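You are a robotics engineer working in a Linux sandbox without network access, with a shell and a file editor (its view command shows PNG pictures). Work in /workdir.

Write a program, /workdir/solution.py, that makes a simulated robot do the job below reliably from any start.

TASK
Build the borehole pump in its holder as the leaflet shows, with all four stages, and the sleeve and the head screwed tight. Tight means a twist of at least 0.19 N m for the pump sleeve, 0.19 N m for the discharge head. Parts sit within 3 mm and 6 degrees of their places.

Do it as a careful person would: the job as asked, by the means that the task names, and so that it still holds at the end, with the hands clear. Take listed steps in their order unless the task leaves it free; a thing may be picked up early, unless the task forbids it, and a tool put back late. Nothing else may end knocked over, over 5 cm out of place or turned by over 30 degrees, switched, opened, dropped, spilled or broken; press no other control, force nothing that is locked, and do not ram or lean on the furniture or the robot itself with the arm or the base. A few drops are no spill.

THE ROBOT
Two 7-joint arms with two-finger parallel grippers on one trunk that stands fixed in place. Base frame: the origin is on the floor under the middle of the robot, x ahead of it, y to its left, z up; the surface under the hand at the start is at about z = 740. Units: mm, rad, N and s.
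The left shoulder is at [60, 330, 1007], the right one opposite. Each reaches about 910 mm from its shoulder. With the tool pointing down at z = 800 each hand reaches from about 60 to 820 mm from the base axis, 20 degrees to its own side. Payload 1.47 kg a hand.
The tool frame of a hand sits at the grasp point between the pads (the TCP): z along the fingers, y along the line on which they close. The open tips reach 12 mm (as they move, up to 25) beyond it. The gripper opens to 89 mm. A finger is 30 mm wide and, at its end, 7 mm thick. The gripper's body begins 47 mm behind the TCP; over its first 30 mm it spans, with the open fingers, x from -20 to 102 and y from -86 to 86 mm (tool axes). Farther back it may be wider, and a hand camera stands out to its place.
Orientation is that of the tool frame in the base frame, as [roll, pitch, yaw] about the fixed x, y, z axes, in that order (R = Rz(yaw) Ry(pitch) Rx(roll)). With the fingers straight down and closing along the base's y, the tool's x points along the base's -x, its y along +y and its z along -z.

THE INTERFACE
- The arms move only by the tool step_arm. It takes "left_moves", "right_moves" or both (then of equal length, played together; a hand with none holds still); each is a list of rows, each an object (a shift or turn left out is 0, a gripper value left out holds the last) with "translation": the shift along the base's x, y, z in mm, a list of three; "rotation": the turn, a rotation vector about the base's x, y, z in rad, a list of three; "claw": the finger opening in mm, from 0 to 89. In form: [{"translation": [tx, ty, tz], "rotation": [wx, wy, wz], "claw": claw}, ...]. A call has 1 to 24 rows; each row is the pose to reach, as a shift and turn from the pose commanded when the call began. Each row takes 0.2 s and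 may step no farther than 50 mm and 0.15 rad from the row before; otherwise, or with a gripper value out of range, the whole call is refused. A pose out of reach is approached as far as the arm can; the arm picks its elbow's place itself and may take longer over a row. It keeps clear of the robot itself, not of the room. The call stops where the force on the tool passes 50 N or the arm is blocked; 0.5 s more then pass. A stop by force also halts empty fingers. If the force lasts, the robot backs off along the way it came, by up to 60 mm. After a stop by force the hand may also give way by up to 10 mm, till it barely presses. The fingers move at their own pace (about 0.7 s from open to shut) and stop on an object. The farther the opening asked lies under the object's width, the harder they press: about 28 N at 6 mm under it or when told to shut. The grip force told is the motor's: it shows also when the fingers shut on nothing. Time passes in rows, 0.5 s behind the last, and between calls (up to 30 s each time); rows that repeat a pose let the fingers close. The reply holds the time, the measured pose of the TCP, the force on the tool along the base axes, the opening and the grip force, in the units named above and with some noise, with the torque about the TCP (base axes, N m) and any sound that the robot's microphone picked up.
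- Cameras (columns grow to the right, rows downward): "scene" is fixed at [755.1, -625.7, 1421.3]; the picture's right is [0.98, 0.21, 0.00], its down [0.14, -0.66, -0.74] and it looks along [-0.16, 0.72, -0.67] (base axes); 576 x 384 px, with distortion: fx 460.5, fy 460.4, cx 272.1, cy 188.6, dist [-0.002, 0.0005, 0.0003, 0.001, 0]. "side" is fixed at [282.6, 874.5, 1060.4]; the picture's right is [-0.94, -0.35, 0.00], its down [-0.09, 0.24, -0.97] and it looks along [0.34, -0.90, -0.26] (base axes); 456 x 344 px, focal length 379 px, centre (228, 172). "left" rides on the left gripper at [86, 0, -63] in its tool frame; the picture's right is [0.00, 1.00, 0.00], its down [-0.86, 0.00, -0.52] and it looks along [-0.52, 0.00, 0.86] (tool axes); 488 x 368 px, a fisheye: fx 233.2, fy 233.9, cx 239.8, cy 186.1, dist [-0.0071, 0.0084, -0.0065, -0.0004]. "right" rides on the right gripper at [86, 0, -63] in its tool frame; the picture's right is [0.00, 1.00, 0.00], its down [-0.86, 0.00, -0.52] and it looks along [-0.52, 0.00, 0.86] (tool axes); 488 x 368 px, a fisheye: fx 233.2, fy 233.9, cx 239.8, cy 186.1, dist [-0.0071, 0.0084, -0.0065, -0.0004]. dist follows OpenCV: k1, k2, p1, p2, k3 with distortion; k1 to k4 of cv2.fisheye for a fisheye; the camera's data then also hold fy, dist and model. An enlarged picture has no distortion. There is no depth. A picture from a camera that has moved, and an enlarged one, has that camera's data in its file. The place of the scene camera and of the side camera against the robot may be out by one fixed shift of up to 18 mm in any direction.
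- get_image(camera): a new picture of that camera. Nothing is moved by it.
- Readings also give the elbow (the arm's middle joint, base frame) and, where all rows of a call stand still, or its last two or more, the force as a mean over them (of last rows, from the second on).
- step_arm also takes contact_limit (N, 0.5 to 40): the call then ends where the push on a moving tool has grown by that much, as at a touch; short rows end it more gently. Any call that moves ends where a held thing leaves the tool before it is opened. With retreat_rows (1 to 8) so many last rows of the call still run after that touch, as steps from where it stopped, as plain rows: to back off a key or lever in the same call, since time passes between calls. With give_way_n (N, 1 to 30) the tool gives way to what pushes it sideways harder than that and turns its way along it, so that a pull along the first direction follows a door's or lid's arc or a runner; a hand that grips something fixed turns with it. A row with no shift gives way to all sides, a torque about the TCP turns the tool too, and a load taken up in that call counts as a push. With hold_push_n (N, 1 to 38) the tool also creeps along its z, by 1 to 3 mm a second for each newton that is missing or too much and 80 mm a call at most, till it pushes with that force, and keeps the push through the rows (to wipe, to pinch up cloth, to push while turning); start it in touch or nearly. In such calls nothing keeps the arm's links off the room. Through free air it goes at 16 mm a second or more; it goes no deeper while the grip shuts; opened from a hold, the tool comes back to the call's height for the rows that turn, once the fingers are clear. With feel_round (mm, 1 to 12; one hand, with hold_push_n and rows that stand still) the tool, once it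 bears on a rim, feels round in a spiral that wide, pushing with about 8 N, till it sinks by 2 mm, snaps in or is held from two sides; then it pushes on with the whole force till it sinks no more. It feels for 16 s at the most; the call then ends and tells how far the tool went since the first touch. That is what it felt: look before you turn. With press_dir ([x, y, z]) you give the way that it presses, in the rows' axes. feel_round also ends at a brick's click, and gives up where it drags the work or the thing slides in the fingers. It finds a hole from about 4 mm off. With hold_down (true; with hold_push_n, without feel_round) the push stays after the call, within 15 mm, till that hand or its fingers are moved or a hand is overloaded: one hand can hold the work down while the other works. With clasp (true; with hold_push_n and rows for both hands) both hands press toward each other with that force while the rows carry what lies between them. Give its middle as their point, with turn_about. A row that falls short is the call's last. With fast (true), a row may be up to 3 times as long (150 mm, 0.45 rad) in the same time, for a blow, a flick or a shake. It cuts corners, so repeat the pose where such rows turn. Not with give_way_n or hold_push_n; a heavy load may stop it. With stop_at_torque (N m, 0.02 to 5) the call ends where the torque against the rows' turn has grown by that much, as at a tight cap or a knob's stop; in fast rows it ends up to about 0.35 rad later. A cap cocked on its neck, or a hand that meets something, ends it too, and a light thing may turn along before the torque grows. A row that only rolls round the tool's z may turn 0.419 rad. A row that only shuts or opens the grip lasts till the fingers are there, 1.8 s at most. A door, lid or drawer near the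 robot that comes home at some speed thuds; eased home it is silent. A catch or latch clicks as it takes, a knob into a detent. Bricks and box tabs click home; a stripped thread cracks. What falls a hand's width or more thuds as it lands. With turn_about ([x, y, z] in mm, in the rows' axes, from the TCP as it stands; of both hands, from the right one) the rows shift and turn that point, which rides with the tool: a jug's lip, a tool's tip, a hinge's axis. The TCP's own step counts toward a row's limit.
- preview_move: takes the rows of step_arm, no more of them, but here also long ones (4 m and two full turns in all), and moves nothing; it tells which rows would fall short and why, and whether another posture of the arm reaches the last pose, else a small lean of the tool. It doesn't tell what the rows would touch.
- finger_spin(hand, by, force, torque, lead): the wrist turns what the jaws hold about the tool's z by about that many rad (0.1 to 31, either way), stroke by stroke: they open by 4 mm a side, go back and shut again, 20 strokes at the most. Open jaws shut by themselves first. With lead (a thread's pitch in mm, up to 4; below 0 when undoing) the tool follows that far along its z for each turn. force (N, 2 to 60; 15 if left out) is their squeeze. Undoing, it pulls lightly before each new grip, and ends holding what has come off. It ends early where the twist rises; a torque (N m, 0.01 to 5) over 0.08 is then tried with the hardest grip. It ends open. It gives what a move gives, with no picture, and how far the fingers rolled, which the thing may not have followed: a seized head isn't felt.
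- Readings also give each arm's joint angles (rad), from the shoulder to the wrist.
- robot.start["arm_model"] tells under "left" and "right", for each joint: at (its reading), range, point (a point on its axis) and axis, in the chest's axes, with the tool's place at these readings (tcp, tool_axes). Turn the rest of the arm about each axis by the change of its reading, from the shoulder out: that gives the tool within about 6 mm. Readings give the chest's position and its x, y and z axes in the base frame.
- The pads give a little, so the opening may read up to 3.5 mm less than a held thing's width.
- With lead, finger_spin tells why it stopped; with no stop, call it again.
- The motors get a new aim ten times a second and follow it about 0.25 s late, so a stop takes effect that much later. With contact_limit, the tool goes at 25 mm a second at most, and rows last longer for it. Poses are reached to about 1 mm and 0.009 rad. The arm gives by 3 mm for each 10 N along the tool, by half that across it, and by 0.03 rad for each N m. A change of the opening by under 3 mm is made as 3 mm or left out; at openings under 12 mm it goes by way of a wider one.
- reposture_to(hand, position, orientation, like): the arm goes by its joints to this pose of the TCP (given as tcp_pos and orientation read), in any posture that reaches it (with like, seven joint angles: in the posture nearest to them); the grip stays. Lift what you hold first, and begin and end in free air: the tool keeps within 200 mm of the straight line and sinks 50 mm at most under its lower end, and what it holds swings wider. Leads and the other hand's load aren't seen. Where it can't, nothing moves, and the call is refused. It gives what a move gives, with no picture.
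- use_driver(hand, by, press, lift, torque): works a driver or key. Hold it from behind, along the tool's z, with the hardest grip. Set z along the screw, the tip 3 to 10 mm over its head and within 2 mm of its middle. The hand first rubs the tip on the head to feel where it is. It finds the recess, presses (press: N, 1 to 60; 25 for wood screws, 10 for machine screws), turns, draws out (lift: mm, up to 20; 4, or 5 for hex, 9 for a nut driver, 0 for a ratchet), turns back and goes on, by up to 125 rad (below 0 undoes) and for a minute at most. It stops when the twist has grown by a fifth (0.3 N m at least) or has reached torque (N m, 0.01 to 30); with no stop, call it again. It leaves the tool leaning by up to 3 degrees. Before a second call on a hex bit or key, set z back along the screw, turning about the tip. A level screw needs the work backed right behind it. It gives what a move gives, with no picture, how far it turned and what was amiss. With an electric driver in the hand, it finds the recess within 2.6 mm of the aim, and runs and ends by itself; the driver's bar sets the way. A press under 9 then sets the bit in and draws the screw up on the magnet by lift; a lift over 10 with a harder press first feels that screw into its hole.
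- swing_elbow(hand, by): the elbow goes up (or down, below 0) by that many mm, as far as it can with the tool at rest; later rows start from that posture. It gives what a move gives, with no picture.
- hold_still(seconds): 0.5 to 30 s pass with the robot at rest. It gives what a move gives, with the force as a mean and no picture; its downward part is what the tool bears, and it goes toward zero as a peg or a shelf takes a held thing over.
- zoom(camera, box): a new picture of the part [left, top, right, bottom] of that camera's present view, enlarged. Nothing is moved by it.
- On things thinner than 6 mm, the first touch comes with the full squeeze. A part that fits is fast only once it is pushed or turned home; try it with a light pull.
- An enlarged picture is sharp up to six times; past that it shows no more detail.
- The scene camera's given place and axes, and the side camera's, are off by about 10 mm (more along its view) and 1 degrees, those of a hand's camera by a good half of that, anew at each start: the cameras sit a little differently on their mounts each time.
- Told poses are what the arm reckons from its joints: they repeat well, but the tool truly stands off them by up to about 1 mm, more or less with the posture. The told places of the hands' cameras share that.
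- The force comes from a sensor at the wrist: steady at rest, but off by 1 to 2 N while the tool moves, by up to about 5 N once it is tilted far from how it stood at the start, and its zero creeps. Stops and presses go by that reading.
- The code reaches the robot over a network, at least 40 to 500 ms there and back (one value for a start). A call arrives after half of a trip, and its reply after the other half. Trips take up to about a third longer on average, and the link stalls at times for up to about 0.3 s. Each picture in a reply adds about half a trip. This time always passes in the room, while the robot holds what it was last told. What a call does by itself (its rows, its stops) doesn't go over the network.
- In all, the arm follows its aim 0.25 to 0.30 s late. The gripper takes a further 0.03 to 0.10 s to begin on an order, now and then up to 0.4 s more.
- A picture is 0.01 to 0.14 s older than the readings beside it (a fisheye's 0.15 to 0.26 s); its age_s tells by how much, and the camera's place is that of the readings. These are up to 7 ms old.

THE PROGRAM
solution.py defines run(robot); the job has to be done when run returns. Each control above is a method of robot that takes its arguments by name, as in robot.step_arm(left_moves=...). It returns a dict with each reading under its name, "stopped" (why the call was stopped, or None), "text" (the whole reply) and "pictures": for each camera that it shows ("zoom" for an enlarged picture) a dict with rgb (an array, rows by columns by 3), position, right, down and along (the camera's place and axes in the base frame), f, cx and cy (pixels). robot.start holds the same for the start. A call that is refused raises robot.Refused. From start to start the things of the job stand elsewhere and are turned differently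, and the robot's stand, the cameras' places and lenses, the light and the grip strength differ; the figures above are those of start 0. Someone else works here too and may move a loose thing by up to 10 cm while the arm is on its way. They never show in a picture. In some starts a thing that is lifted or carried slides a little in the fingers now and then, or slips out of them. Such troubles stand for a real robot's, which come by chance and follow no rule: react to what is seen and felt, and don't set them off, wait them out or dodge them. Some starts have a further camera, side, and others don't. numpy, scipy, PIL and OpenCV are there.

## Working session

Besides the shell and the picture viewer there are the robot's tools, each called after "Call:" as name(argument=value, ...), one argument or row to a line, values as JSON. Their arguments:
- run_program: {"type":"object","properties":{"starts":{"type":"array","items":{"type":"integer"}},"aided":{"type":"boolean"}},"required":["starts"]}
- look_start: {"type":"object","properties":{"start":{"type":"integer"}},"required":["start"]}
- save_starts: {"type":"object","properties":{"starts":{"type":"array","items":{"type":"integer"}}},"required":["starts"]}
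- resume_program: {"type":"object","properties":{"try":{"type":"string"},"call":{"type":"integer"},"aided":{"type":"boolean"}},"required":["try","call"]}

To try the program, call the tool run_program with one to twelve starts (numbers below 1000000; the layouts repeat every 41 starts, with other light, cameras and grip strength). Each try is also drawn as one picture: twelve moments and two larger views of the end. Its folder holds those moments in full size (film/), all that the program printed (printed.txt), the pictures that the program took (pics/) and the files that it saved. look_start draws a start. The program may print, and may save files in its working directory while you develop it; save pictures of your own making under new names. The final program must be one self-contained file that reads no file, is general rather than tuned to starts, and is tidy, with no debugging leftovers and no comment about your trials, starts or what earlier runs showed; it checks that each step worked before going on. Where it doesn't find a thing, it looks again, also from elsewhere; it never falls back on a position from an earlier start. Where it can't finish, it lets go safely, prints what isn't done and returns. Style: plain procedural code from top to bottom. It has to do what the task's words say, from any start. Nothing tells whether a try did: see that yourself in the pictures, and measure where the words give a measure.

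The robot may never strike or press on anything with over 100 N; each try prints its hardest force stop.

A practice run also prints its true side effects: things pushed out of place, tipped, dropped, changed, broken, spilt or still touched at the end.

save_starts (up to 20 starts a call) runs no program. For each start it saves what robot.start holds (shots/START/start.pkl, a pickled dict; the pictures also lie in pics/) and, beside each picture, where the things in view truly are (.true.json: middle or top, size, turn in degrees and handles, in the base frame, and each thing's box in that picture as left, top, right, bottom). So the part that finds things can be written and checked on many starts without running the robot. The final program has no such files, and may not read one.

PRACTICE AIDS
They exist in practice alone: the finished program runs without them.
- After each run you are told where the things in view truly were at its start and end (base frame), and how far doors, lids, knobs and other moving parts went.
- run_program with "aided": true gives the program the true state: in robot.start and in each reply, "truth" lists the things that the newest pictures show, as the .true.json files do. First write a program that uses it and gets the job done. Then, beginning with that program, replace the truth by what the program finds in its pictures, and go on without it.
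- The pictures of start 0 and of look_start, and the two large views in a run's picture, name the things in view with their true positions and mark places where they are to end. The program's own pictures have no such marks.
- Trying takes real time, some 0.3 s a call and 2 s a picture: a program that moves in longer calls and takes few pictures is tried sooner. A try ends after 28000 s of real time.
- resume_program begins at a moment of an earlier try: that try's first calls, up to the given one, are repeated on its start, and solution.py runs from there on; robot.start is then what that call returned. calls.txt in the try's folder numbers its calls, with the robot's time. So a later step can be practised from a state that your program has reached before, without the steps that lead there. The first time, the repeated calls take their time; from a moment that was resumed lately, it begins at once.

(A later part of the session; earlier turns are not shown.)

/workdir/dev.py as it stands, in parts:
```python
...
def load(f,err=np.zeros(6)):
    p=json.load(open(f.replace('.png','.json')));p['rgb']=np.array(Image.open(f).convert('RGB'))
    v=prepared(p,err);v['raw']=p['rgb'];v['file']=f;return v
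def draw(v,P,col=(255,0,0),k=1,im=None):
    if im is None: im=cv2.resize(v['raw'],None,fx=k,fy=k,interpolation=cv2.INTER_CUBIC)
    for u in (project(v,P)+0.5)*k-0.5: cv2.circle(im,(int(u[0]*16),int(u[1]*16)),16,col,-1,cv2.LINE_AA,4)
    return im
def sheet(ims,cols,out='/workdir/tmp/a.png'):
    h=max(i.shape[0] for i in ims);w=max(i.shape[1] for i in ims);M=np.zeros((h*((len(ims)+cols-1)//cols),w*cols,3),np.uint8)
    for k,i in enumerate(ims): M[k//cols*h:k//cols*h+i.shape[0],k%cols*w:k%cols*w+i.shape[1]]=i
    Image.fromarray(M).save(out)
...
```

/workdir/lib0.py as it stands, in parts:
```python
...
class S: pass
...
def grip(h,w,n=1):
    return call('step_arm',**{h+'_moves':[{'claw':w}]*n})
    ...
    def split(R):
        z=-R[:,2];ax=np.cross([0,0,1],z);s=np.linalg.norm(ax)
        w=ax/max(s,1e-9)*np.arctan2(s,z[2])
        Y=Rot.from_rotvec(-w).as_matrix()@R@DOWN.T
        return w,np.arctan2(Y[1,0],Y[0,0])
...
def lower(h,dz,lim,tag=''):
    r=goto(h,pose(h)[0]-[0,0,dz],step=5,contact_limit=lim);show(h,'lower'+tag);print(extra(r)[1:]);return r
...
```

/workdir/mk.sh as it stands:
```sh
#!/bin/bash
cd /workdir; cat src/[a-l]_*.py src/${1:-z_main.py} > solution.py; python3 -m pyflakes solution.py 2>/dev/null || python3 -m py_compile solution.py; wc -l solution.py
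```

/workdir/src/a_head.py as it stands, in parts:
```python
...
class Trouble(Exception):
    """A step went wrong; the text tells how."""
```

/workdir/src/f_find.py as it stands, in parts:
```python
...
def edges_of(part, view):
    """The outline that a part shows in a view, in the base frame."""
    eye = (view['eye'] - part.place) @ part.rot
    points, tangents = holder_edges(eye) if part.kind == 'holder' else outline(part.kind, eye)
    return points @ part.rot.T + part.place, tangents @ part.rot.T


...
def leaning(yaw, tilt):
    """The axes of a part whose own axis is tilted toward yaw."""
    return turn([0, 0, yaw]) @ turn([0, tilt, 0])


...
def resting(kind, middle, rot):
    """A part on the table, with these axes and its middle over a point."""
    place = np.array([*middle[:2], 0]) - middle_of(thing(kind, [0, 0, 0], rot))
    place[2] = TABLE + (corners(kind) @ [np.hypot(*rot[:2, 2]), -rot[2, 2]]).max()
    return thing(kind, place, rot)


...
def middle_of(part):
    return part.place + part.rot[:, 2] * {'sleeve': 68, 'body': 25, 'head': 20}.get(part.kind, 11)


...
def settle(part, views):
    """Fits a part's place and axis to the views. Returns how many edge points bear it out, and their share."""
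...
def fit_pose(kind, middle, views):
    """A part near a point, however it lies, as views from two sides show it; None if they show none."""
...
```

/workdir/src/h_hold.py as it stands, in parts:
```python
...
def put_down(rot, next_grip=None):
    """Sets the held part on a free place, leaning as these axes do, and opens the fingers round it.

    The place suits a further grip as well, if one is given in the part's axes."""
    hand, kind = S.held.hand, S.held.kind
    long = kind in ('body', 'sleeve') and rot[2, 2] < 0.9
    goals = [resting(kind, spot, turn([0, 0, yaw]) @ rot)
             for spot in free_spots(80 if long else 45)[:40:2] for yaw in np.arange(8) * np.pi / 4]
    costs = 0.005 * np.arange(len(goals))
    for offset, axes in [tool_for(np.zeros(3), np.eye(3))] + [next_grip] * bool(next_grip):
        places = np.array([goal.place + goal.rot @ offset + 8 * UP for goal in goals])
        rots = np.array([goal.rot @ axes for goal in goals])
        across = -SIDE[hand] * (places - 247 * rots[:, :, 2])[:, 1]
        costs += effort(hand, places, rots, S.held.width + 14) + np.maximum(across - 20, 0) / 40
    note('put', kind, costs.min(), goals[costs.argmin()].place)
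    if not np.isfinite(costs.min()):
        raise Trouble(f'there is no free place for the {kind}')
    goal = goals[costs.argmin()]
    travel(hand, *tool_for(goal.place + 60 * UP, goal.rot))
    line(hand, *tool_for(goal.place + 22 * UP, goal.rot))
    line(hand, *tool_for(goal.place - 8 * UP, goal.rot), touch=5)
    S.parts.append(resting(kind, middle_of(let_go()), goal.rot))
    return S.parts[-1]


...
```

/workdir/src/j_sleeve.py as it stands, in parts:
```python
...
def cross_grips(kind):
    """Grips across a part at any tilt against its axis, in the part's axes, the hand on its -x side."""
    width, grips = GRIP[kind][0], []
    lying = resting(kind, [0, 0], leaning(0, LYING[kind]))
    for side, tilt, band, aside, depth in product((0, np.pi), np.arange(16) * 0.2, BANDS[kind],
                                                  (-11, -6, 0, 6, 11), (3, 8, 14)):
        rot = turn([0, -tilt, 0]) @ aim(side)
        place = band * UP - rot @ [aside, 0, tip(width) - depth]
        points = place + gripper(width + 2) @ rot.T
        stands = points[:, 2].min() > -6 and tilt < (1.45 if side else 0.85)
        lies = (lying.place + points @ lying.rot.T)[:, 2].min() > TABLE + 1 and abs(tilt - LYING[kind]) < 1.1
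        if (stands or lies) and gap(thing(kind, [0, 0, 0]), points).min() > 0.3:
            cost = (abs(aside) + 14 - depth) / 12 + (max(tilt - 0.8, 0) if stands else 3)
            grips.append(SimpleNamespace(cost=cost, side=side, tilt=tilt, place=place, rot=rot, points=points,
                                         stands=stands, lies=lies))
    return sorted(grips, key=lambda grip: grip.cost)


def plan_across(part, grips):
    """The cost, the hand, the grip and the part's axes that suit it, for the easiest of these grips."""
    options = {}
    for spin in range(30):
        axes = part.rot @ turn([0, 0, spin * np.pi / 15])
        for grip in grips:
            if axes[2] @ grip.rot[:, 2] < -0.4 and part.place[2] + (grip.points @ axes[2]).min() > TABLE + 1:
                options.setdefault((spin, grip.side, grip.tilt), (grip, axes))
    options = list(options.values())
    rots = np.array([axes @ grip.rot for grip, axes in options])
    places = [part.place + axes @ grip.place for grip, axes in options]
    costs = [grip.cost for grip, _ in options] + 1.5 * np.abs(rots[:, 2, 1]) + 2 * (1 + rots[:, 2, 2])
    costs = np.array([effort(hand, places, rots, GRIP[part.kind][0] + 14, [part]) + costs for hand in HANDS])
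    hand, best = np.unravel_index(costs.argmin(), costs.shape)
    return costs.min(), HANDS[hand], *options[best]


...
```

```bash
cd /workdir && python3 - <<'E'
import re
p='src/j_sleeve.py'; s=open(p).read()
s=s.replace("""    return sorted(grips, key=lambda grip: grip.cost)
""","""    sides = {grip.side for grip in grips if grip.stands and grip.lies}
    return sorted([grip for grip in grips if grip.stands or grip.side in sides], key=lambda grip: grip.cost)
""")
s=s.replace("""    options = list(options.values())
    rots =""","""    options = list(options.values())
    if not options:
        return np.inf, None, grips[0], None
    rots =""")
open(p,'w').write(s)
p='src/h_hold.py'; s=open(p).read()
s=s.replace("""    costs = 0.005 * np.arange(len(goals))
""","""    if not goals:
        raise Trouble(f'there is no free place for the {kind}')
    costs = 0.005 * np.arange(len(goals))
""")
open(p,'w').write(s)
E
./mk.sh; cat dev.py; cat last.sh; cat src/y_drop.py
```

```text
1527 solution.py
import json,glob,pickle,sys,numpy as np,cv2
from PIL import Image
np.set_printoptions(precision=2,suppress=True,linewidth=170)
import os
exec(''.join(open(f).read() for f in sorted(glob.glob('/workdir/src/[a-l]_*.py'))))
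NAMES={'inlet body':'body','inlet screen':'screen','stage impeller':'impeller','stage diffuser':'diffuser','bearing spider':'spider','flanged shaft bush':'bush','valve seat':'seat','valve poppet':'poppet','pump sleeve':'sleeve','discharge head':'head'}
def note(*a): pass
def truth(s):
    T={}
    for f in glob.glob(f'/workdir/shots/{s%41}/pics/*.true.json'):
        for t in json.load(open(f))['things']:
            if t['name'] in NAMES: T[(t['name'],tuple(t['centre']))]=dict(t,kind=NAMES[t['name']])
    return list(T.values())
def load(f,err=np.zeros(6)):
    p=json.load(open(f.replace('.png','.json')));p['rgb']=np.array(Image.open(f).convert('RGB'))
    v=prepared(p,err);v['raw']=p['rgb'];v['file']=f;return v
def draw(v,P,col=(255,0,0),k=1,im=None):
    if im is None: im=cv2.resize(v['raw'],None,fx=k,fy=k,interpolation=cv2.INTER_CUBIC)
    for u in (project(v,P)+0.5)*k-0.5: cv2.circle(im,(int(u[0]*16),int(u[1]*16)),16,col,-1,cv2.LINE_AA,4)
    return im
def sheet(ims,cols,out='/workdir/tmp/a.png'):
    h=max(i.shape[0] for i in ims);w=max(i.shape[1] for i in ims);M=np.zeros((h*((len(ims)+cols-1)//cols),w*cols,3),np.uint8)
    for k,i in enumerate(ims): M[k//cols*h:k//cols*h+i.shape[0],k%cols*w:k%cols*w+i.shape[1]]=i
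    Image.fromarray(M).save(out)
def setup(s=0):
    d=pickle.load(open(f'/workdir/shots/{s}/start.pkl','rb'));S.arms=d['arm_model'];S.chest=np.array(d['chest position']);S.now=d
def surveys():
    """(start, views) with calibrated cameras where the run has calibration pictures"""
    out=[]
    for d in sorted(glob.glob('/workdir/runs/02[56]_start*')):
        s=int(d.split('start')[-1]);fs=sorted(glob.glob(d+'/pics/*zoom.png'));V=[load(f) for f in fs]
        if len(fs)>=16:
            c=d+'/mount.npy'
            if not os.path.exists(c):
                h=find_holder(V[:8]);np.save(c,[fit_mount(V[12:16],h)[0],fit_mount(V[8:12],h)[0]])
            m=np.load(c);V=[corrected(v,m[i//4]) for i,v in enumerate(V[:8])]
        out.append((s,V[:8],len(fs)>=16))
    return out
def calsets(pattern):
    out=[]
    for d in sorted(glob.glob(pattern)):
        fs=sorted(glob.glob(d+'/pics/*zoom.png'))
        if len(fs)<18: continue
        V=[load(f) for f in fs[:18]];h=find_holder(V[:8])
        for hand,o in (('right',8),('left',13)):
            out.append(dict(name=d[-7:]+hand,views=[V[o],V[o+1],V[o+2],V[o+3+('028' in d)]],fingers=V[o+4-('028' in d)],holder=h))
    return out
def runviews(d,word):
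    """(note words, calibrated view, holder) for each note line holding the word"""
    calls=np.array([float(l.split()[1]) for l in open(f'{d}/calls.txt') if 'zoom' in l])
    fs=sorted(glob.glob(f'{d}/pics/*zoom.png'));M={}
    for c in calsets(d):
        v=c['fingers'];R=v['told_axes']@CAMERA_AXES.T;tcp=v['told_eye']-R@CAMERA_PLACE
        m,h,q=fit_mount(c['views'],c['holder'],v,finger_edges(tcp,R));M['right' if 'right' in c['name'] else 'left']=m
    out=[];hand='left'
    for l in open(f'{d}/notes.txt'):
        if ' plan ' in l or ' raise ' in l or ' relay ' in l: hand='right' if 'right' in l else 'left'
        if word in l:
            f=fs[np.argmin(np.abs(calls-int(l.split()[0])-0.5))];out.append((l.split(),load(f,M[hand]),h,hand))
    return out
def survey(d):
    fs=sorted(glob.glob(d+'/pics/*zoom.png'));c=d+'/mount2.pkl'
    if len(fs)<18: return None
    if not os.path.exists(c):
        M={}
        for cs in calsets(d):
            v=cs['fingers'];R=v['told_axes']@CAMERA_AXES.T;tcp=v['told_eye']-R@CAMERA_PLACE
            m,h,q=fit_mount(cs['views'],cs['holder'],v,finger_edges(tcp,R));M['right' if 'right' in cs['name'] else 'left']=m
        pickle.dump((M,h),open(c,'wb'))
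    M,h=pickle.load(open(c,'rb'))
    V=[load(f,M['left' if i<4 else 'right']) for i,f in enumerate(fs[:8])]
    S.holder=h;S.mount=M;S.leaflet=find_leaflet(V);find_parts(V,[])
    return V
def unshot(f):
    v=pickle.load(open(f,'rb'));v['raw']=v['rgb'];v['rgb']=np.float32(v['rgb']);v['edges']=edge_field(v['rgb']);v['free']=np.ones(v['rgb'].shape[:2],np.float32);return v
ls -d /workdir/runs/* | sort -V | tail -${1:-1}


def shot(name, view, extra):
    import pickle
    pickle.dump(dict({k: v for k, v in view.items() if k not in ('edges', 'free', 'rgb')}, rgb=np.uint8(view['rgb']), **extra), open(name + '.pkl', 'wb'))


def run(robot):
    begin(robot)
    rng = np.random.default_rng(int(S.holder.place[0] * 100))
    done = set()
    for n, part in enumerate(sorted(S.parts, key=lambda p: rng.random())):
        if part.kind in ('sleeve',):
            continue
        try:
            cost, hand, part, grip = plan_upright([part])
            if cost > 3:
                continue
            take(hand, part, grip)
            other = HANDS[hand == 'left']
            if part.kind not in done and UNDER:
                done.add(part.kind)
                rot = aim(SIDE[hand] * np.pi / 2, 1.35)
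                travel(hand, np.array([480, SIDE[hand] * 40, 1010]), rot)
                middle = middle_of(carried())
                rot = aim(-SIDE[hand] * np.pi / 2, 1.35)
                line(other, np.array([480, -SIDE[hand] * 330, 1010]), aim(np.pi))
                swing(other, np.array([480, -SIDE[hand] * 200, 1010]), rot)
                line(other, viewpoint(middle, rot, 0.3, 230), rot)
                shot('under_' + part.kind, look(other, middle, 50), dict(part=carried()))
                line(other, np.array([480, -SIDE[hand] * 250, 1010]), rot)
            spot = free_spots(40)[:20][rng.integers(20)] * [0, 1, 1] * [1, 0.7, 1] + [rng.uniform(450, 620), 0, 0]
            rot = turn([0, 0, np.pi - yaw_of(grip[1])]) @ grip[1]
            speed = rng.choice([0, 20, 40]) * heading(rng.uniform(0, 6.28))
            travel(hand, spot + 225 * UP - 3 * speed, rot)
            width, S.held = S.held.width, None
            call('step_arm', **{hand + '_moves': [dict(translation=(speed * i).tolist(), claw=width + 4 if i > 2 else width - 8) for i in range(1, 6)]})
            call('hold_still', seconds=3)
            view = view_from(spot, bearing(nearer_hand(spot), spot) + [2.5, np.pi, 3.8], (0, 0.25, 0.5), 370, 190)
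            things = true_things()
            new = [t for t in things if t['kind'] == part.kind and all(np.linalg.norm(p.place[:2] - t['centre'][:2]) > 8 for p in S.parts)]
            note('DROP', part.kind, np.linalg.norm(speed), [(np.array(t['centre']) - spot, t['tilt']) for t in new])
            shot(f'drop_{n}_top', view, dict(things=things, new=new, kind=part.kind, parts=S.parts))
            for t in new[:1]:
                S.parts.append(thing(part.kind, [*t['centre'][:2], TABLE]))
                for k, side in enumerate((0.9, -0.9) * (t['tilt'] > 5)):
                    centre = np.array(t['centre'])
                    view = view_from(centre, bearing(nearer_hand(centre), centre) + np.pi + side + np.array([-0.3, 0, 0.3]), (0.7, 0.5), 240, 70)
                    if view:
                        shot(f'drop_{n}_side{k}', view, dict(new=new, kind=part.kind))
        except Trouble as trouble:
            note('TROUBLE', trouble)
            if S.held:
                set_aside()


UNDER = True
```

Call:
run_program(
  starts=[125,127,128],
  aided=true,
)

```text
start 125: the program ran to its end; ended at 624 s after 422 calls; force stops 0; side effects: none; picture: runs/036_start125/film.png
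truly, at the start (base frame, mm): inlet body middle [675.0, 74.0, 813.0], turned 171.0 degrees; inlet screen middle [508.0, 302.0, 752.0], turned 139.0 degrees; stage impeller middle [497.0, 101.0, 749.0], turned -107.0 degrees; stage diffuser middle [550.0, -82.0, 750.0], turned -15.0 degrees; stage impeller middle [720.0, 206.0, 749.0], turned 99.0 degrees; stage diffuser middle [511.0, -198.0, 750.0], turned 109.0 degrees; stage impeller middle [467.0, -77.0, 749.0], turned -142.0 degrees; stage diffuser middle [447.0, -324.0, 750.0], turned 28.0 degrees; stage impeller middle [635.0, 199.0, 749.0], turned 90.0 degrees; stage diffuser middle [705.0, -332.0, 750.0], turned -125.0 degrees; bearing spider middle [454.0, 392.0, 748.0], turned -147.0 degrees; flanged shaft bush middle [460.0, 193.0, 752.0], turned 67.0 degrees; valve seat middle [307.0, -78.0, 749.0], turned 152.0 degrees; valve poppet middle [540.0, 168.0, 754.0], turned 51.0 degrees; pump sleeve middle [662.0, -62.0, 769.0], turned 17.0 degrees; discharge head middle [710.0, -206.0, 762.0], turned 118.0 degrees
truly, at the end (base frame, mm): 
Trying again: the diffuser was not gripped.
Trying again: the diffuser does not go onto its seat.
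Trying again: the diffuser does not go onto its seat.
Stopped: the diffuser could not be built in. Not done: diffuser, spider, bush, seat, poppet, sleeve, head

start 127: the program ran to its end; ended at 874 s after 452 calls; force stops 0; side effects: none; picture: runs/036_start127/film.png
truly, at the start (base frame, mm): inlet body middle [714.0, 321.0, 813.0], turned -107.0 degrees; inlet screen middle [766.0, 477.0, 752.0], turned 84.0 degrees; stage impeller middle [491.0, 75.0, 749.0], turned 27.0 degrees; stage diffuser middle [670.0, -186.0, 750.0], turned -20.0 degrees; stage impeller middle [790.0, 224.0, 749.0], turned -118.0 degrees; stage diffuser middle [587.0, 65.0, 750.0], turned -102.0 degrees; stage impeller middle [560.0, 147.0, 749.0], turned 11.0 degrees; stage diffuser middle [650.0, -316.0, 750.0], turned -3.0 degrees; stage impeller middle [609.0, 446.0, 749.0], turned 123.0 degrees; stage diffuser middle [733.0, -343.0, 750.0], turned -87.0 degrees; bearing spider middle [517.0, 283.0, 748.0], turned 81.0 degrees; flanged shaft bush middle [681.0, 162.0, 752.0], turned -136.0 degrees; valve seat middle [509.0, -221.0, 749.0], turned 101.0 degrees; valve poppet middle [780.0, -201.0, 754.0], turned -171.0 degrees; pump sleeve middle [857.0, -86.0, 769.0], turned -6.0 degrees; discharge head middle [787.0, 91.0, 762.0], turned 110.0 degrees
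truly, at the end (base frame, mm): inlet body middle [670.0, 80.0, 821.0], turned -88.0 degrees; inlet screen middle [671.0, 80.0, 770.0], turned 113.0 degrees; stage impeller middle [670.0, 80.0, 843.0], turned 91.0 degrees; stage diffuser middle [670.0, 80.0, 864.0], turned 71.0 degrees; stage impeller middle [670.0, 80.0, 863.0], turned -88.0 degrees; stage diffuser middle [670.0, 80.0, 804.0], turned -99.0 degrees; stage impeller middle [670.0, 80.0, 823.0], turned 91.0 degrees; stage diffuser middle [670.0, 80.0, 844.0], turned 104.0 degrees; stage impeller middle [670.0, 80.0, 803.0], turned -147.0 degrees; stage diffuser middle [670.0, 80.0, 824.0], turned 32.0 degrees; bearing spider middle [670.0, 80.0, 882.0], turned 172.0 degrees; flanged shaft bush middle [670.0, 80.0, 886.0], turned -36.0 degrees; valve seat middle [670.0, 80.0, 899.0], turned -169.0 degrees; valve poppet middle [670.0, 80.0, 915.0], turned -95.0 degrees; pump sleeve middle [670.0, 80.0, 850.0], turned -2.0 degrees; discharge head middle [670.0, 80.0, 932.0], turned -156.0 degrees
Trying again: -9 is not a number from 0 to 368.
The pump is built, with the sleeve and the head screwed tight.

start 128: the program ran to its end; ended at 986 s after 598 calls; force stops 0; side effects: none; picture: runs/036_start128/film.png
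truly, at the start (base frame, mm): inlet body middle [668.0, 62.0, 813.0], turned -139.0 degrees; inlet screen middle [502.0, 511.0, 752.0], turned 36.0 degrees; stage impeller middle [729.0, 185.0, 749.0], turned 95.0 degrees; stage diffuser middle [829.0, -43.0, 750.0], turned -157.0 degrees; stage impeller middle [696.0, 314.0, 749.0], turned 91.0 degrees; stage diffuser middle [760.0, 69.0, 750.0], turned 180.0 degrees; stage impeller middle [498.0, 253.0, 749.0], turned 18.0 degrees; stage diffuser middle [496.0, 7.0, 750.0], turned -119.0 degrees; stage impeller middle [646.0, 453.0, 749.0], turned 87.0 degrees; stage diffuser middle [466.0, 173.0, 750.0], turned 174.0 degrees; bearing spider middle [492.0, 375.0, 748.0], turned 120.0 degrees; flanged shaft bush middle [577.0, 290.0, 752.0], turned 177.0 degrees; valve seat middle [410.0, -71.0, 749.0], turned 64.0 degrees; valve poppet middle [639.0, -28.0, 754.0], turned -116.0 degrees; pump sleeve middle [678.0, -172.0, 769.0], turned 85.0 degrees; discharge head middle [518.0, -217.0, 762.0], turned -7.0 degrees
truly, at the end (base frame, mm): inlet body middle [571.0, 129.0, 821.0], turned -90.0 degrees; inlet screen middle [571.0, 129.0, 770.0], turned 87.0 degrees; stage impeller middle [570.0, 129.0, 843.0], turned -154.0 degrees; stage diffuser middle [570.0, 129.0, 844.0], turned -151.0 degrees; stage impeller middle [571.0, 129.0, 863.0], turned 150.0 degrees; stage diffuser middle [572.0, 129.0, 874.0], turned 63.0 degrees; stage impeller middle [570.0, 129.0, 823.0], turned 90.0 degrees; stage diffuser middle [570.0, 129.0, 824.0], turned -3.0 degrees; stage impeller middle [570.0, 129.0, 803.0], turned 150.0 degrees; stage diffuser middle [571.0, 128.0, 804.0], turned -85.0 degrees; bearing spider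 middle [390.0, 120.0, 748.0], turned -23.0 degrees; flanged shaft bush middle [577.0, 290.0, 752.0], turned 177.0 degrees; valve seat middle [410.0, -71.0, 749.0], turned 64.0 degrees; valve poppet middle [639.0, -28.0, 754.0], turned -116.0 degrees; pump sleeve middle [678.0, -172.0, 769.0], turned 85.0 degrees; discharge head middle [518.0, -217.0, 762.0], turned -7.0 degrees
Trying again: the diffuser was not gripped.
Trying again: the diffuser does not go onto its seat.
Trying again: the spider does not go onto its seat.
Trying again: the spider does not go onto its seat.
Trying again: the spider does not go onto its seat.
Trying again: the spider slipped out of the fingers.
Trying again: the spider does not go onto its seat.
Stopped: the spider could not be built in. Not done: spider, bush, seat, poppet, sleeve, head
```

```bash
cd /workdir && echo 125; cat runs/036_start125/notes.txt | cut -c1-200 | tail -90
```

```text
125
339 plan (0.0, 'left')
349 locate impeller 0.87 0.89 [2.31 0.7  0.  ]
354 grip impeller 39.5 [-0.41  0.6   0.35] 0.25
361 held impeller [-1.82  0.65  0.    0.  ] [-0.08  0.58 -0.79 -0.02] [0.68 0.74]
361 TRUTH impeller [ 0.35 -0.14 -0.1 ] tilt 0 0.29 yaw 22.36
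361 yaw impeller 36.67 0.86 0.72
361 axis tip [ 0.74 -0.99] 0.98
366 lower impeller False 0.21 [-0.29  0.2   0.21] [0.4, 0.2, -0.1]
370 seated impeller 3.0 0.81 0.79 0.35
370 across diffuser 4.7 left 3.14 2.6 False
375 locate diffuser 0.66 0.65 [-1.31 -1.7   0.  ]
381 grip diffuser 49.2 [0.23 0.08 0.12] 31.0
382 put diffuser 0.67 [630.  319.  765.3]
385 REFUSED reposture_to left [629.9772541907167, 309.0, 974.0191344285603] it found no way there; nothing moved
403 grip diffuser 50.7 [0.32 0.09 0.31] 32.6
404 put diffuser 0.68 [630. 330. 740.]
415 plan (0.0, 'left')
423 locate diffuser 0.58 0.59 [1.36 1.87 0.  ]
428 grip diffuser 50.7 [0.88 0.01 0.91] 0.33
435 held diffuser [-0.4 -1.1  0.   0. ] [-3.57 -0.83  3.35  0.07] [0.56 0.59]
435 TRUTH diffuser [1.09 0.05 0.3 ] tilt 180 0.23 yaw -18.07
435 axis tip [ 0.76 -1.1 ] 0.97
439 lower diffuser True 9.5 [ 0.73 -0.37  9.5 ] [-0.7, 0.4, 0.2]
442 seated diffuser 11.0 0.65 0.53 0.65
442 plan (-0.16666666666666666, 'left')
447 locate diffuser 0.62 0.62 [ 1.51 -1.87  0.  ]
452 grip diffuser 48.5 [-0.1  -0.09  0.51] 0.21
458 held diffuser [-0.42 -0.22  0.    0.  ] [-4.51 -0.1   4.99  0.06] [0.53 0.6 ]
458 TRUTH diffuser [ 2.38 -0.06 -3.94] tilt 180 3.41 yaw 12.38
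458 axis tip [ 1.15 -0.58] 0.97
462 lower diffuser True 15.21 [ 0.22 -0.11 15.21] [0.5, -0.3, 0.8]
464 held diffuser [ 0.19  0.36 -0.01  0.  ] [ 0.19  0.5   0.06 -0.  ] [0.59 0.6 ]
464 TRUTH diffuser [ 2.85  0.49 -3.5 ] tilt 176 0.18 yaw 11.92
464 axis tip [ 1.65 -1.2 ] 0.89
468 lower diffuser True 15.01 [ 0.5  -0.2  15.01] [0.6, -0.3, 1.3]
470 held diffuser [-0.19  0.    0.01  0.  ] [-0.22  0.04 -0.2   0.01] [0.59 0.59]
470 TRUTH diffuser [ 2.72  0.65 -3.92] tilt 176 0.31 yaw 11.91
470 axis tip [ 1.49 -1.24] 0.94
475 lower diffuser True 14.91 [ 0.09  0.33 14.91] [0.4, -0.6, 1.0]
478 held diffuser [-0.25 -0.22  0.02  0.  ] [-0.11 -0.37 -0.36  0.  ] [0.58 0.58]
478 TRUTH diffuser [ 3.08  0.83 -3.38] tilt 176 0.15 yaw 11.91
478 axis tip [ 1.34 -1.04] 0.77
482 lower diffuser True 15.01 [ 0.18  0.84 15.01] [0.4, -0.5, 1.0]
483 TROUBLE the diffuser does not go onto its seat
483 put diffuser 0.01 [600. 330. 740.]
494 plan (0.0, 'left')
498 locate diffuser 0.57 0.57 [ 0.4  -3.63  0.  ]
503 grip diffuser 50.7 [0.28 0.43 0.21] 0.02
510 held diffuser [-1.15  0.06 -0.    0.  ] [-4.52  0.23  3.79  0.07] [0.52 0.56]
510 TRUTH diffuser [0.82 0.2  0.6 ] tilt 180 0.32 yaw 11.39
510 axis tip [ 1.   -1.05] 0.96
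515 lower diffuser True 9.9 [ 0.51 -0.25  9.9 ] [-0.6, -0.2, 0.8]
519 seated diffuser 12.0 0.66 0.53 0.66
519 plan (-0.13333333333333333, 'left')
523 locate diffuser 0.61 0.62 [ 1.61 -1.83  0.  ]
529 grip diffuser 48.8 [ 0.1  -0.63  0.61] 0.23
535 held diffuser [ 0.15 -0.37  0.    0.  ] [-5.02 -0.47  6.26  0.07] [0.51 0.6 ]
535 TRUTH diffuser [ 2.11  0.26 -4.18] tilt 180 4.03 yaw 25.89
535 axis tip [ 1.21 -0.8 ] 0.97
539 lower diffuser True 7.46 [0.72 0.24 7.46] [-0.5, 1.0, 1.1]
543 seated diffuser 12.0 0.61 0.44 0.61
543 plan (-0.13333333333333333, 'left')
547 locate diffuser 0.63 0.64 [-0.44 -1.38  0.  ]
552 grip diffuser 50.7 [0.14 0.03 0.61] 0.15
557 held diffuser [-0.41 -0.47  0.    0.  ] [-5.16 -0.14  5.8   0.07] [0.54 0.59]
557 TRUTH diffuser [-0.62  0.3   2.  ] tilt 180 0.16 yaw -8.7
557 axis tip [ 1.33 -0.88] 0.97
563 lower diffuser True 11.9 [ 0.79 -0.51 11.9 ] [0.5, -0.3, 1.5]
566 seated diffuser 12.0 0.65 0.53 0.65
566 plan (-0.13333333333333333, 'left')
570 locate diffuser 0.63 0.64 [ 1.04 -1.93  0.  ]
576 grip diffuser 48.8 [0.26 0.08 0.01] 0.12
582 held diffuser [ 0.3  -0.38  0.    0.  ] [-4.67 -0.12  6.49  0.05] [0.5  0.62]
582 TRUTH diffuser [ 3.56  0.65 -3.76] tilt 180 3.19 yaw 21.03
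582 axis tip [ 1.13 -0.67] 0.98
587 lower diffuser True 14.26 [ 1.08 -0.55 14.26] [0.7, 0.0, 0.8]
589 held diffuser [-0.13 -0.26  0.01  0.  ] [ 0.22 -0.19  0.46 -0.02] [0.61 0.59]
589 TRUTH diffuser [ 2.97  0.16 -3.83] tilt 175 0.14 yaw 22.07
589 axis tip [ 2.25 -1.4 ] 0.96
594 lower diffuser True 14.16 [ 0.67  0.27 14.16] [1.0, -0.5, 1.0]
597 held diffuser [-0.24  0.38  0.01  0.  ] [ 0.52  0.38 -0.02 -0.03] [0.6  0.61]
597 TRUTH diffuser [ 3.3   0.28 -4.35] tilt 175 0.17 yaw 22.06
597 axis tip [ 1.21 -1.28] 0.97
601 lower diffuser True 14.26 [ 1.01 -0.86 14.26] [1.1, -0.2, 0.8]
603 held diffuser [ 0.21 -0.15 -0.01  0.  ] [ 0.83 -0.17  0.34 -0.03] [0.58 0.61]
603 TRUTH diffuser [ 3.04  0.22 -4.73] tilt 175 0.06 yaw 22.07
603 axis tip [ 1.5  -1.01] 0.91
608 lower diffuser True 14.26 [ 0.48 -0.5  14.26] [1.0, 0.1, 0.9]
609 TROUBLE the diffuser does not go onto its seat
609 put diffuser 0.01 [600. 330. 740.]
```

View /workdir/runs/036_start125/film.png

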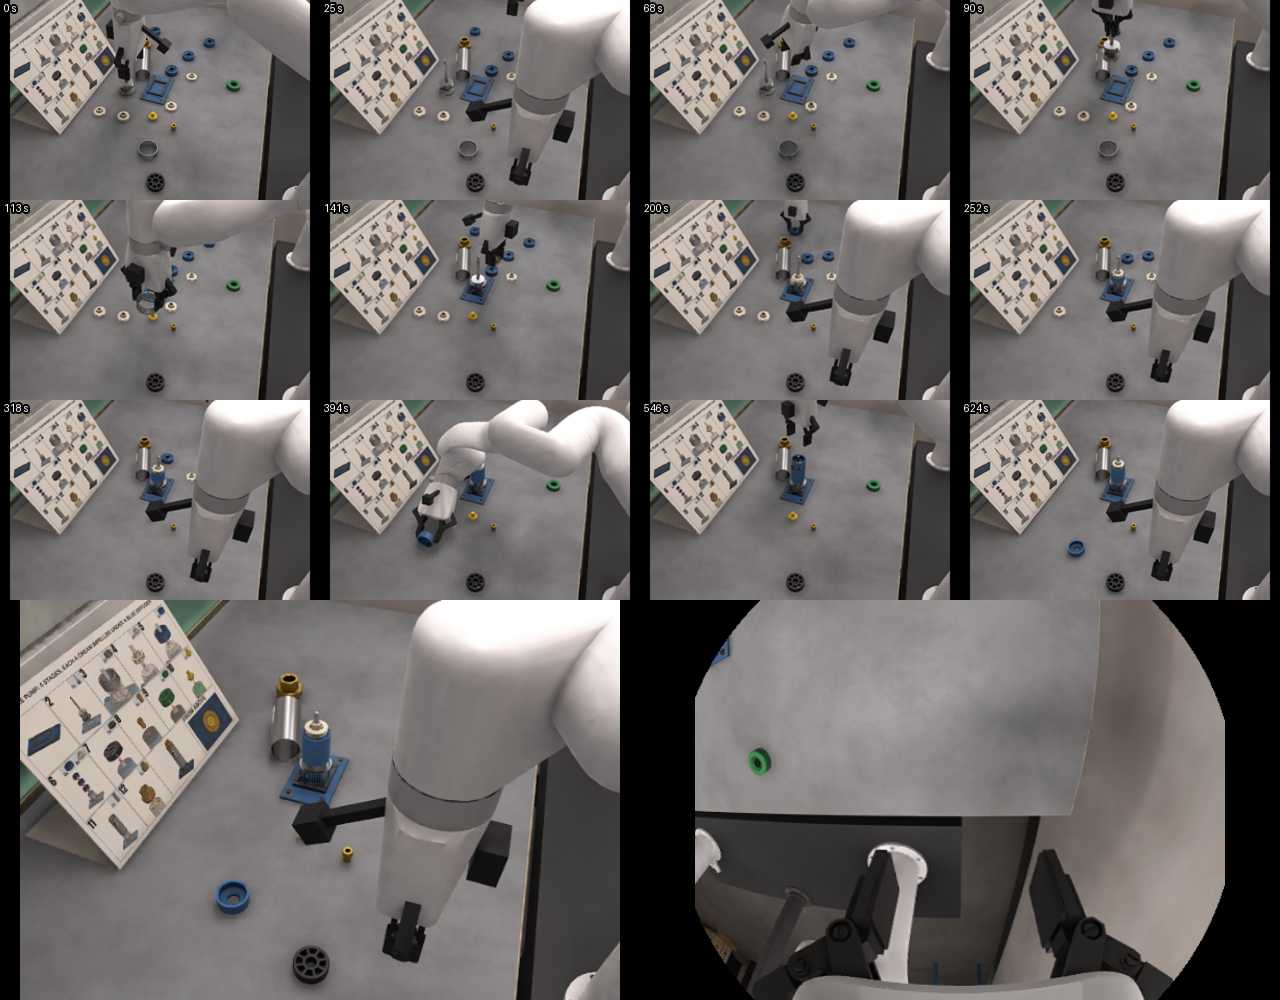

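```bash
cd /workdir && cat runs/036_start125/notes.txt | cut -c1-200 | head -60; echo; grep -n -E "pose|stray|missing|TROUBLE|across|REFUSED|swing" runs/036_start128/notes.txt runs/036_start127/notes.txt | cut -c1-200
```

```text
38 mount right [-4.72 -3.58 -9.21 -0.46 -0.48 -0.57] [569.15  28.54 740.  ] [0.94 0.78 0.59 0.91 0.89]
58 mount left [-2.38 -2.98 -0.33 -0.26 -0.45  0.07] [569.3   29.86 740.  ] [0.94 0.85 0.63 0.82 0.99]
58 [('impeller', 0.92), ('impeller', 0.89), ('seat', 0.89), ('impeller', 0.87), ('head', 0.86), ('screen', 0.86), ('diffuser', 0.86), ('diffuser', 0.85), ('poppet', 0.85), ('impeller', 0.84), ('diffus
73 locate body 0.71 0.71 [-1.14  0.87  0.  ]
73 yaw body 170.74 1.68 0.64
73 plan (-0.5517622724850734, 'left')
79 locate body 0.84 0.84 [ 0.86 -0.26  0.  ]
84 grip body 10.1 [ 0.28 -0.21  0.09] 0.39
90 held body [ 0.36  0.08 -0.    0.  ] [-0.42  0.1  -0.6   0.02] [0.66 0.73]
90 TRUTH body [-1.05 -0.18  0.1 ] tilt 1 0.0 yaw -0.22
90 axis holder [-0.75 -0.38] 0.89
95 lower body False 0.5 [0.84 0.37 0.5 ] [0.2, -0.2, -3.2]
98 seated body -1.0 0.79 0.79 0.48
98 plan (0.0, 'left')
105 locate screen 0.6 0.61 [0.02 0.37 0.  ]
110 grip screen 58.0 [0.68 0.13 0.2 ] 0.09
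117 held screen [-0.22 -0.77  0.    0.  ] [ 0.78 -0.8  -1.42 -0.  ] [0.85 0.87]
117 TRUTH screen [ 0.79  0.35 -0.1 ] tilt 0 0.0 yaw -18.89
117 axis tip [ 0.34 -0.35] 0.98
124 lower screen False 0.5 [ 0.6  -0.22  0.5 ] [-0.1, 0.0, -0.5]
127 seated screen 6.0 0.57 0.56 0.5
127 plan (-0.878707126364893, 'left')
132 locate impeller 0.82 0.83 [3.85 1.35 0.  ]
138 grip impeller 40.1 [-0.05 -0.75 -0.05] 0.29
143 held impeller [-1.4   0.96  0.    0.  ] [ 0.71  0.92 -1.89 -0.  ] [0.63 0.63]
143 TRUTH impeller [ 1.06  0.13 -0.6 ] tilt 0 0.06 yaw -12.19
143 yaw impeller 12.61 0.9 0.69
143 axis tip [ 0.22 -0.79] 0.97
149 lower impeller False -0.7 [-0.23  0.43 -0.7 ] [0.3, 0.8, -0.7]
153 seated impeller 2.0 0.63 0.63 0.35
153 plan (-0.5050202678717823, 'left')
157 locate diffuser 0.81 0.82 [0.89 0.96 0.  ]
163 grip diffuser 42.0 [ 0.11 -0.16  0.31] 0.44
172 missing 0 ['diffuser']
172 stray diffuser 588.0 -152.0 0.78
172 stray diffuser 546.0 -20.0 0.12
172 stray diffuser 594.0 -20.0 0.12
172 stray diffuser 540.0 74.0 0.1
172 stray diffuser 614.0 74.0 0.07
182 pose diffuser 115.22 0.59 [ 588.21 -150.36  744.33] 178.02
182 TROUBLE the diffuser was not gripped
182 plan (0.0, 'right')
194 locate diffuser 0.71 0.72 [-0.61 -0.95  0.  ]
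199 grip diffuser 48.5 [ 0.11 -0.15 -0.39] 0.15
206 held diffuser [-1.58  0.29  0.    0.  ] [ 0.03  0.2  -1.41  0.01] [0.78 0.81]
206 TRUTH diffuser [0.14 0.96 0.1 ] tilt 0 0.3 yaw 5.92
206 axis tip [ 1.96 -1.3 ] 0.98
213 lower diffuser False 0.4 [-0.16  0.03  0.4 ] [-0.2, 0.0, -0.1]
216 seated diffuser 0.0 0.65 0.65 0.2
216 plan (0.0, 'left')
226 locate impeller 0.87 0.88 [ 1.93 -1.42  0.  ]
231 grip impeller 38.4 [ 0.77  0.52 -0.05] 0.3
238 held impeller [-1.8  -0.78  0.01  0.  ] [-1.64 -0.81 -0.07 -0.02] [0.78 0.78]
238 TRUTH impeller [1.5  0.33 0.2 ] tilt 0 0.3 yaw 29.96
238 yaw impeller 28.65 0.93 0.74
238 axis tip [ 1.01 -0.56] 0.97
244 lower impeller False 0.91 [-0.57  0.39  0.91] [0.2, 0.4, -0.2]
247 seated impeller 1.0 0.7 0.7 0.32
247 plan (0.0, 'right')
256 locate diffuser 0.76 0.77 [1.79 1.57 0.  ]

runs/036_start128/notes.txt:68:324 missing 0 ['diffuser']
runs/036_start128/notes.txt:69:324 stray diffuser 698.0 40.0 0.75
runs/036_start128/notes.txt:70:324 stray diffuser 608.0 170.0 0.14
runs/036_start128/notes.txt:71:324 stray diffuser 598.0 80.0 0.13
runs/036_start128/notes.txt:72:324 stray diffuser 826.0 -56.0 0.09
runs/036_start128/notes.txt:73:336 pose diffuser 90.68 0.53 [698.12  40.1  746.3 ] 178.32
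runs/036_start128/notes.txt:74:336 TROUBLE the diffuser was not gripped
runs/036_start128/notes.txt:93:406 across diffuser 4.7 left 3.14 2.6 False
runs/036_start128/notes.txt:146:585 TROUBLE the diffuser does not go onto its seat
runs/036_start128/notes.txt:203:750 TROUBLE the spider does not go onto its seat
runs/036_start128/notes.txt:224:808 TROUBLE the spider does not go onto its seat
runs/036_start128/notes.txt:245:869 TROUBLE the spider does not go onto its seat
runs/036_start128/notes.txt:250:898 TROUBLE the spider slipped out of the fingers
runs/036_start128/notes.txt:251:905 missing 0 ['spider']
runs/036_start128/notes.txt:252:905 stray spider 410.0 120.0 0.76
runs/036_start128/notes.txt:253:905 stray spider 346.0 380.0 0.26
runs/036_start128/notes.txt:254:905 stray spider 536.0 80.0 0.09
runs/036_start128/notes.txt:255:905 stray spider 536.0 174.0 0.08
runs/036_start128/notes.txt:256:905 stray spider 596.0 72.0 0.06
runs/036_start128/notes.txt:257:905 stray spider 394.0 -44.0 0.06
runs/036_start128/notes.txt:258:905 stray spider 598.0 190.0 0.06
runs/036_start128/notes.txt:259:919 pose spider 120.0 0.87 [408.73 120.59 750.21] 0.43
runs/036_start128/notes.txt:279:968 TROUBLE the spider does not go onto its seat
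runs/036_start127/notes.txt:101:406 REFUSED reposture_to left [702.6663031612072, 136.89371695485653, 985.6] it found no way there; nothing moved
runs/036_start127/notes.txt:102:409 REFUSED reposture_to left [702.6663031612072, 136.89371695485653, 985.6] it found no way there; nothing moved
runs/036_start127/notes.txt:103:414 REFUSED zoom left None -9 is not a number from 0 to 368
runs/036_start127/notes.txt:104:414 TROUBLE -9 is not a number from 0 to 368
runs/036_start127/notes.txt:106:417 REFUSED reposture_to left [392.63313771406285, -86.80036211020018, 985.6] it found no way there; nothing moved
runs/036_start127/notes.txt:135:522 across sleeve 3.45 right 3.14 1.4 True
runs/036_start127/notes.txt:139:538 REFUSED reposture_to right [402.9345533610425, -72.30350648111789, 1022.146296730173] it found no way there; nothing moved
runs/036_start127/notes.txt:148:582 across sleeve 3.29 left 3.14 2.6 False
runs/036_start127/notes.txt:168:771 swing left 3 26.29 -19.25
```

```bash
cd /workdir && ls runs/036_start125/ | head -40; grep -n zoom runs/036_start125/calls.txt | sed -n 28,42p; cat t20.py
```

```text
calls.txt
film
film.png
notes.txt
pics
printed.txt
solution.py
state_111.pkl
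state_131.pkl
state_151.pkl
state_170.pkl
state_189.pkl
state_209.pkl
state_228.pkl
state_248.pkl
state_290.pkl
state_320.pkl
state_346.pkl
state_363.pkl
state_381.pkl
state_50.pkl
state_73.pkl
state_92.pkl
trace.txt
111:111 153.3 s zoom
115:115 157.7 s zoom
124:124 172.4 s zoom
127:127 176.7 s zoom
131:131 182.8 s zoom
136:136 194.1 s zoom
144:144 206.6 s zoom
151:151 216.8 s zoom
156:156 226.1 s zoom
164:164 238.5 s zoom
170:170 247.9 s zoom
175:175 256.7 s zoom
183:183 268.6 s zoom
189:189 277.9 s zoom
194:194 286.4 s zoom
from dev import *
import dev,time
dev.note=lambda *a:print('   ',*[np.round(x,2) if not isinstance(x,str) else x for x in a])
rng=np.random.default_rng(0);ims=[]
for f in sorted(glob.glob(sys.argv[1]+'/drop_*_side0.pkl')):
    V=[unshot(g) for g in (f,f.replace('side0','side1')) if os.path.exists(g)];t=V[0]['new'][0];print(f[5:],t['kind'],t['centre'],t['tilt'],len(V))
    t0=time.time();p=fit_pose(t['kind'],np.array(t['centre'])+[*rng.normal(0,6,2),0],V);print('    t',round(time.time()-t0,1))
    for v in V: ims.append(cv2.resize(draw(v,edges_of(p,v)[0]) if p else v['raw'],(300,300)))
sheet(ims,6)
```

```bash
cd /workdir && cat >> dev.py <<'E'
def zooms(d):
    """call number -> view with the run's final mounts"""
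    st=pickle.load(open(sorted(glob.glob(d+'/state_*.pkl'),key=lambda f:int(f.split('_')[-1][:-4]))[0],'rb'))
    calls=[(int(l.split()[0]),float(l.split()[1])) for l in open(f'{d}/calls.txt') if 'zoom' in l and 'refused' not in l.lower()]
    fs=sorted(glob.glob(f'{d}/pics/*zoom.png'),key=lambda f:int(os.path.basename(f).split('_')[0]))
    def get(t):
        k=int(np.argmin([abs(c[1]-t-0.5) for c in calls]));j=json.load(open(fs[k].replace('.png','.json')))
        tr=[l.split() for l in open(d+'/trace.txt')];prev=[l for l in tr if float(l[1])<=calls[k][1]+0.01][-1]
        return load(fs[k],st['mount']['left' if prev[3]=='l' else 'right'])
    return get
def state(d,n):
    vars(S).update(pickle.load(open(f'{d}/state_{n}.pkl','rb')))
E
cat > t22.py <<'E'
from dev import *
import dev
dev.note=lambda *a:print('   ',*[np.round(x,2) if not isinstance(x,str) else x for x in a])
get=zooms('runs/036_start125');V=[get(176),get(182)]
ims=[]
for rot in (np.eye(3),leaning(0,np.pi)):
    p=resting('diffuser',[588,-152],rot);print(settle(p,V),middle_of(p),p.rot[:,2])
    ims+=[draw(v,edges_of(p,v)[0],k=2) for v in V]
p=fit_pose('diffuser',np.array([588,-152,755.]),V)
sheet([cv2.resize(i,(500,500)) for i in ims],2)
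E
python3 t22.py
```

```text
(np.float64(100.80523028689095), np.float64(0.7201342973777749)) [ 588.13 -151.05  748.32] [0.04 0.06 1.  ]
(np.float64(128.1464761092665), np.float64(0.6171942477952141)) [ 587.74 -151.58  746.06] [-0.04 -0.01 -1.  ]
    pose diffuser 115.22 0.59 [ 588.21 -150.36  744.33] 178.02
```

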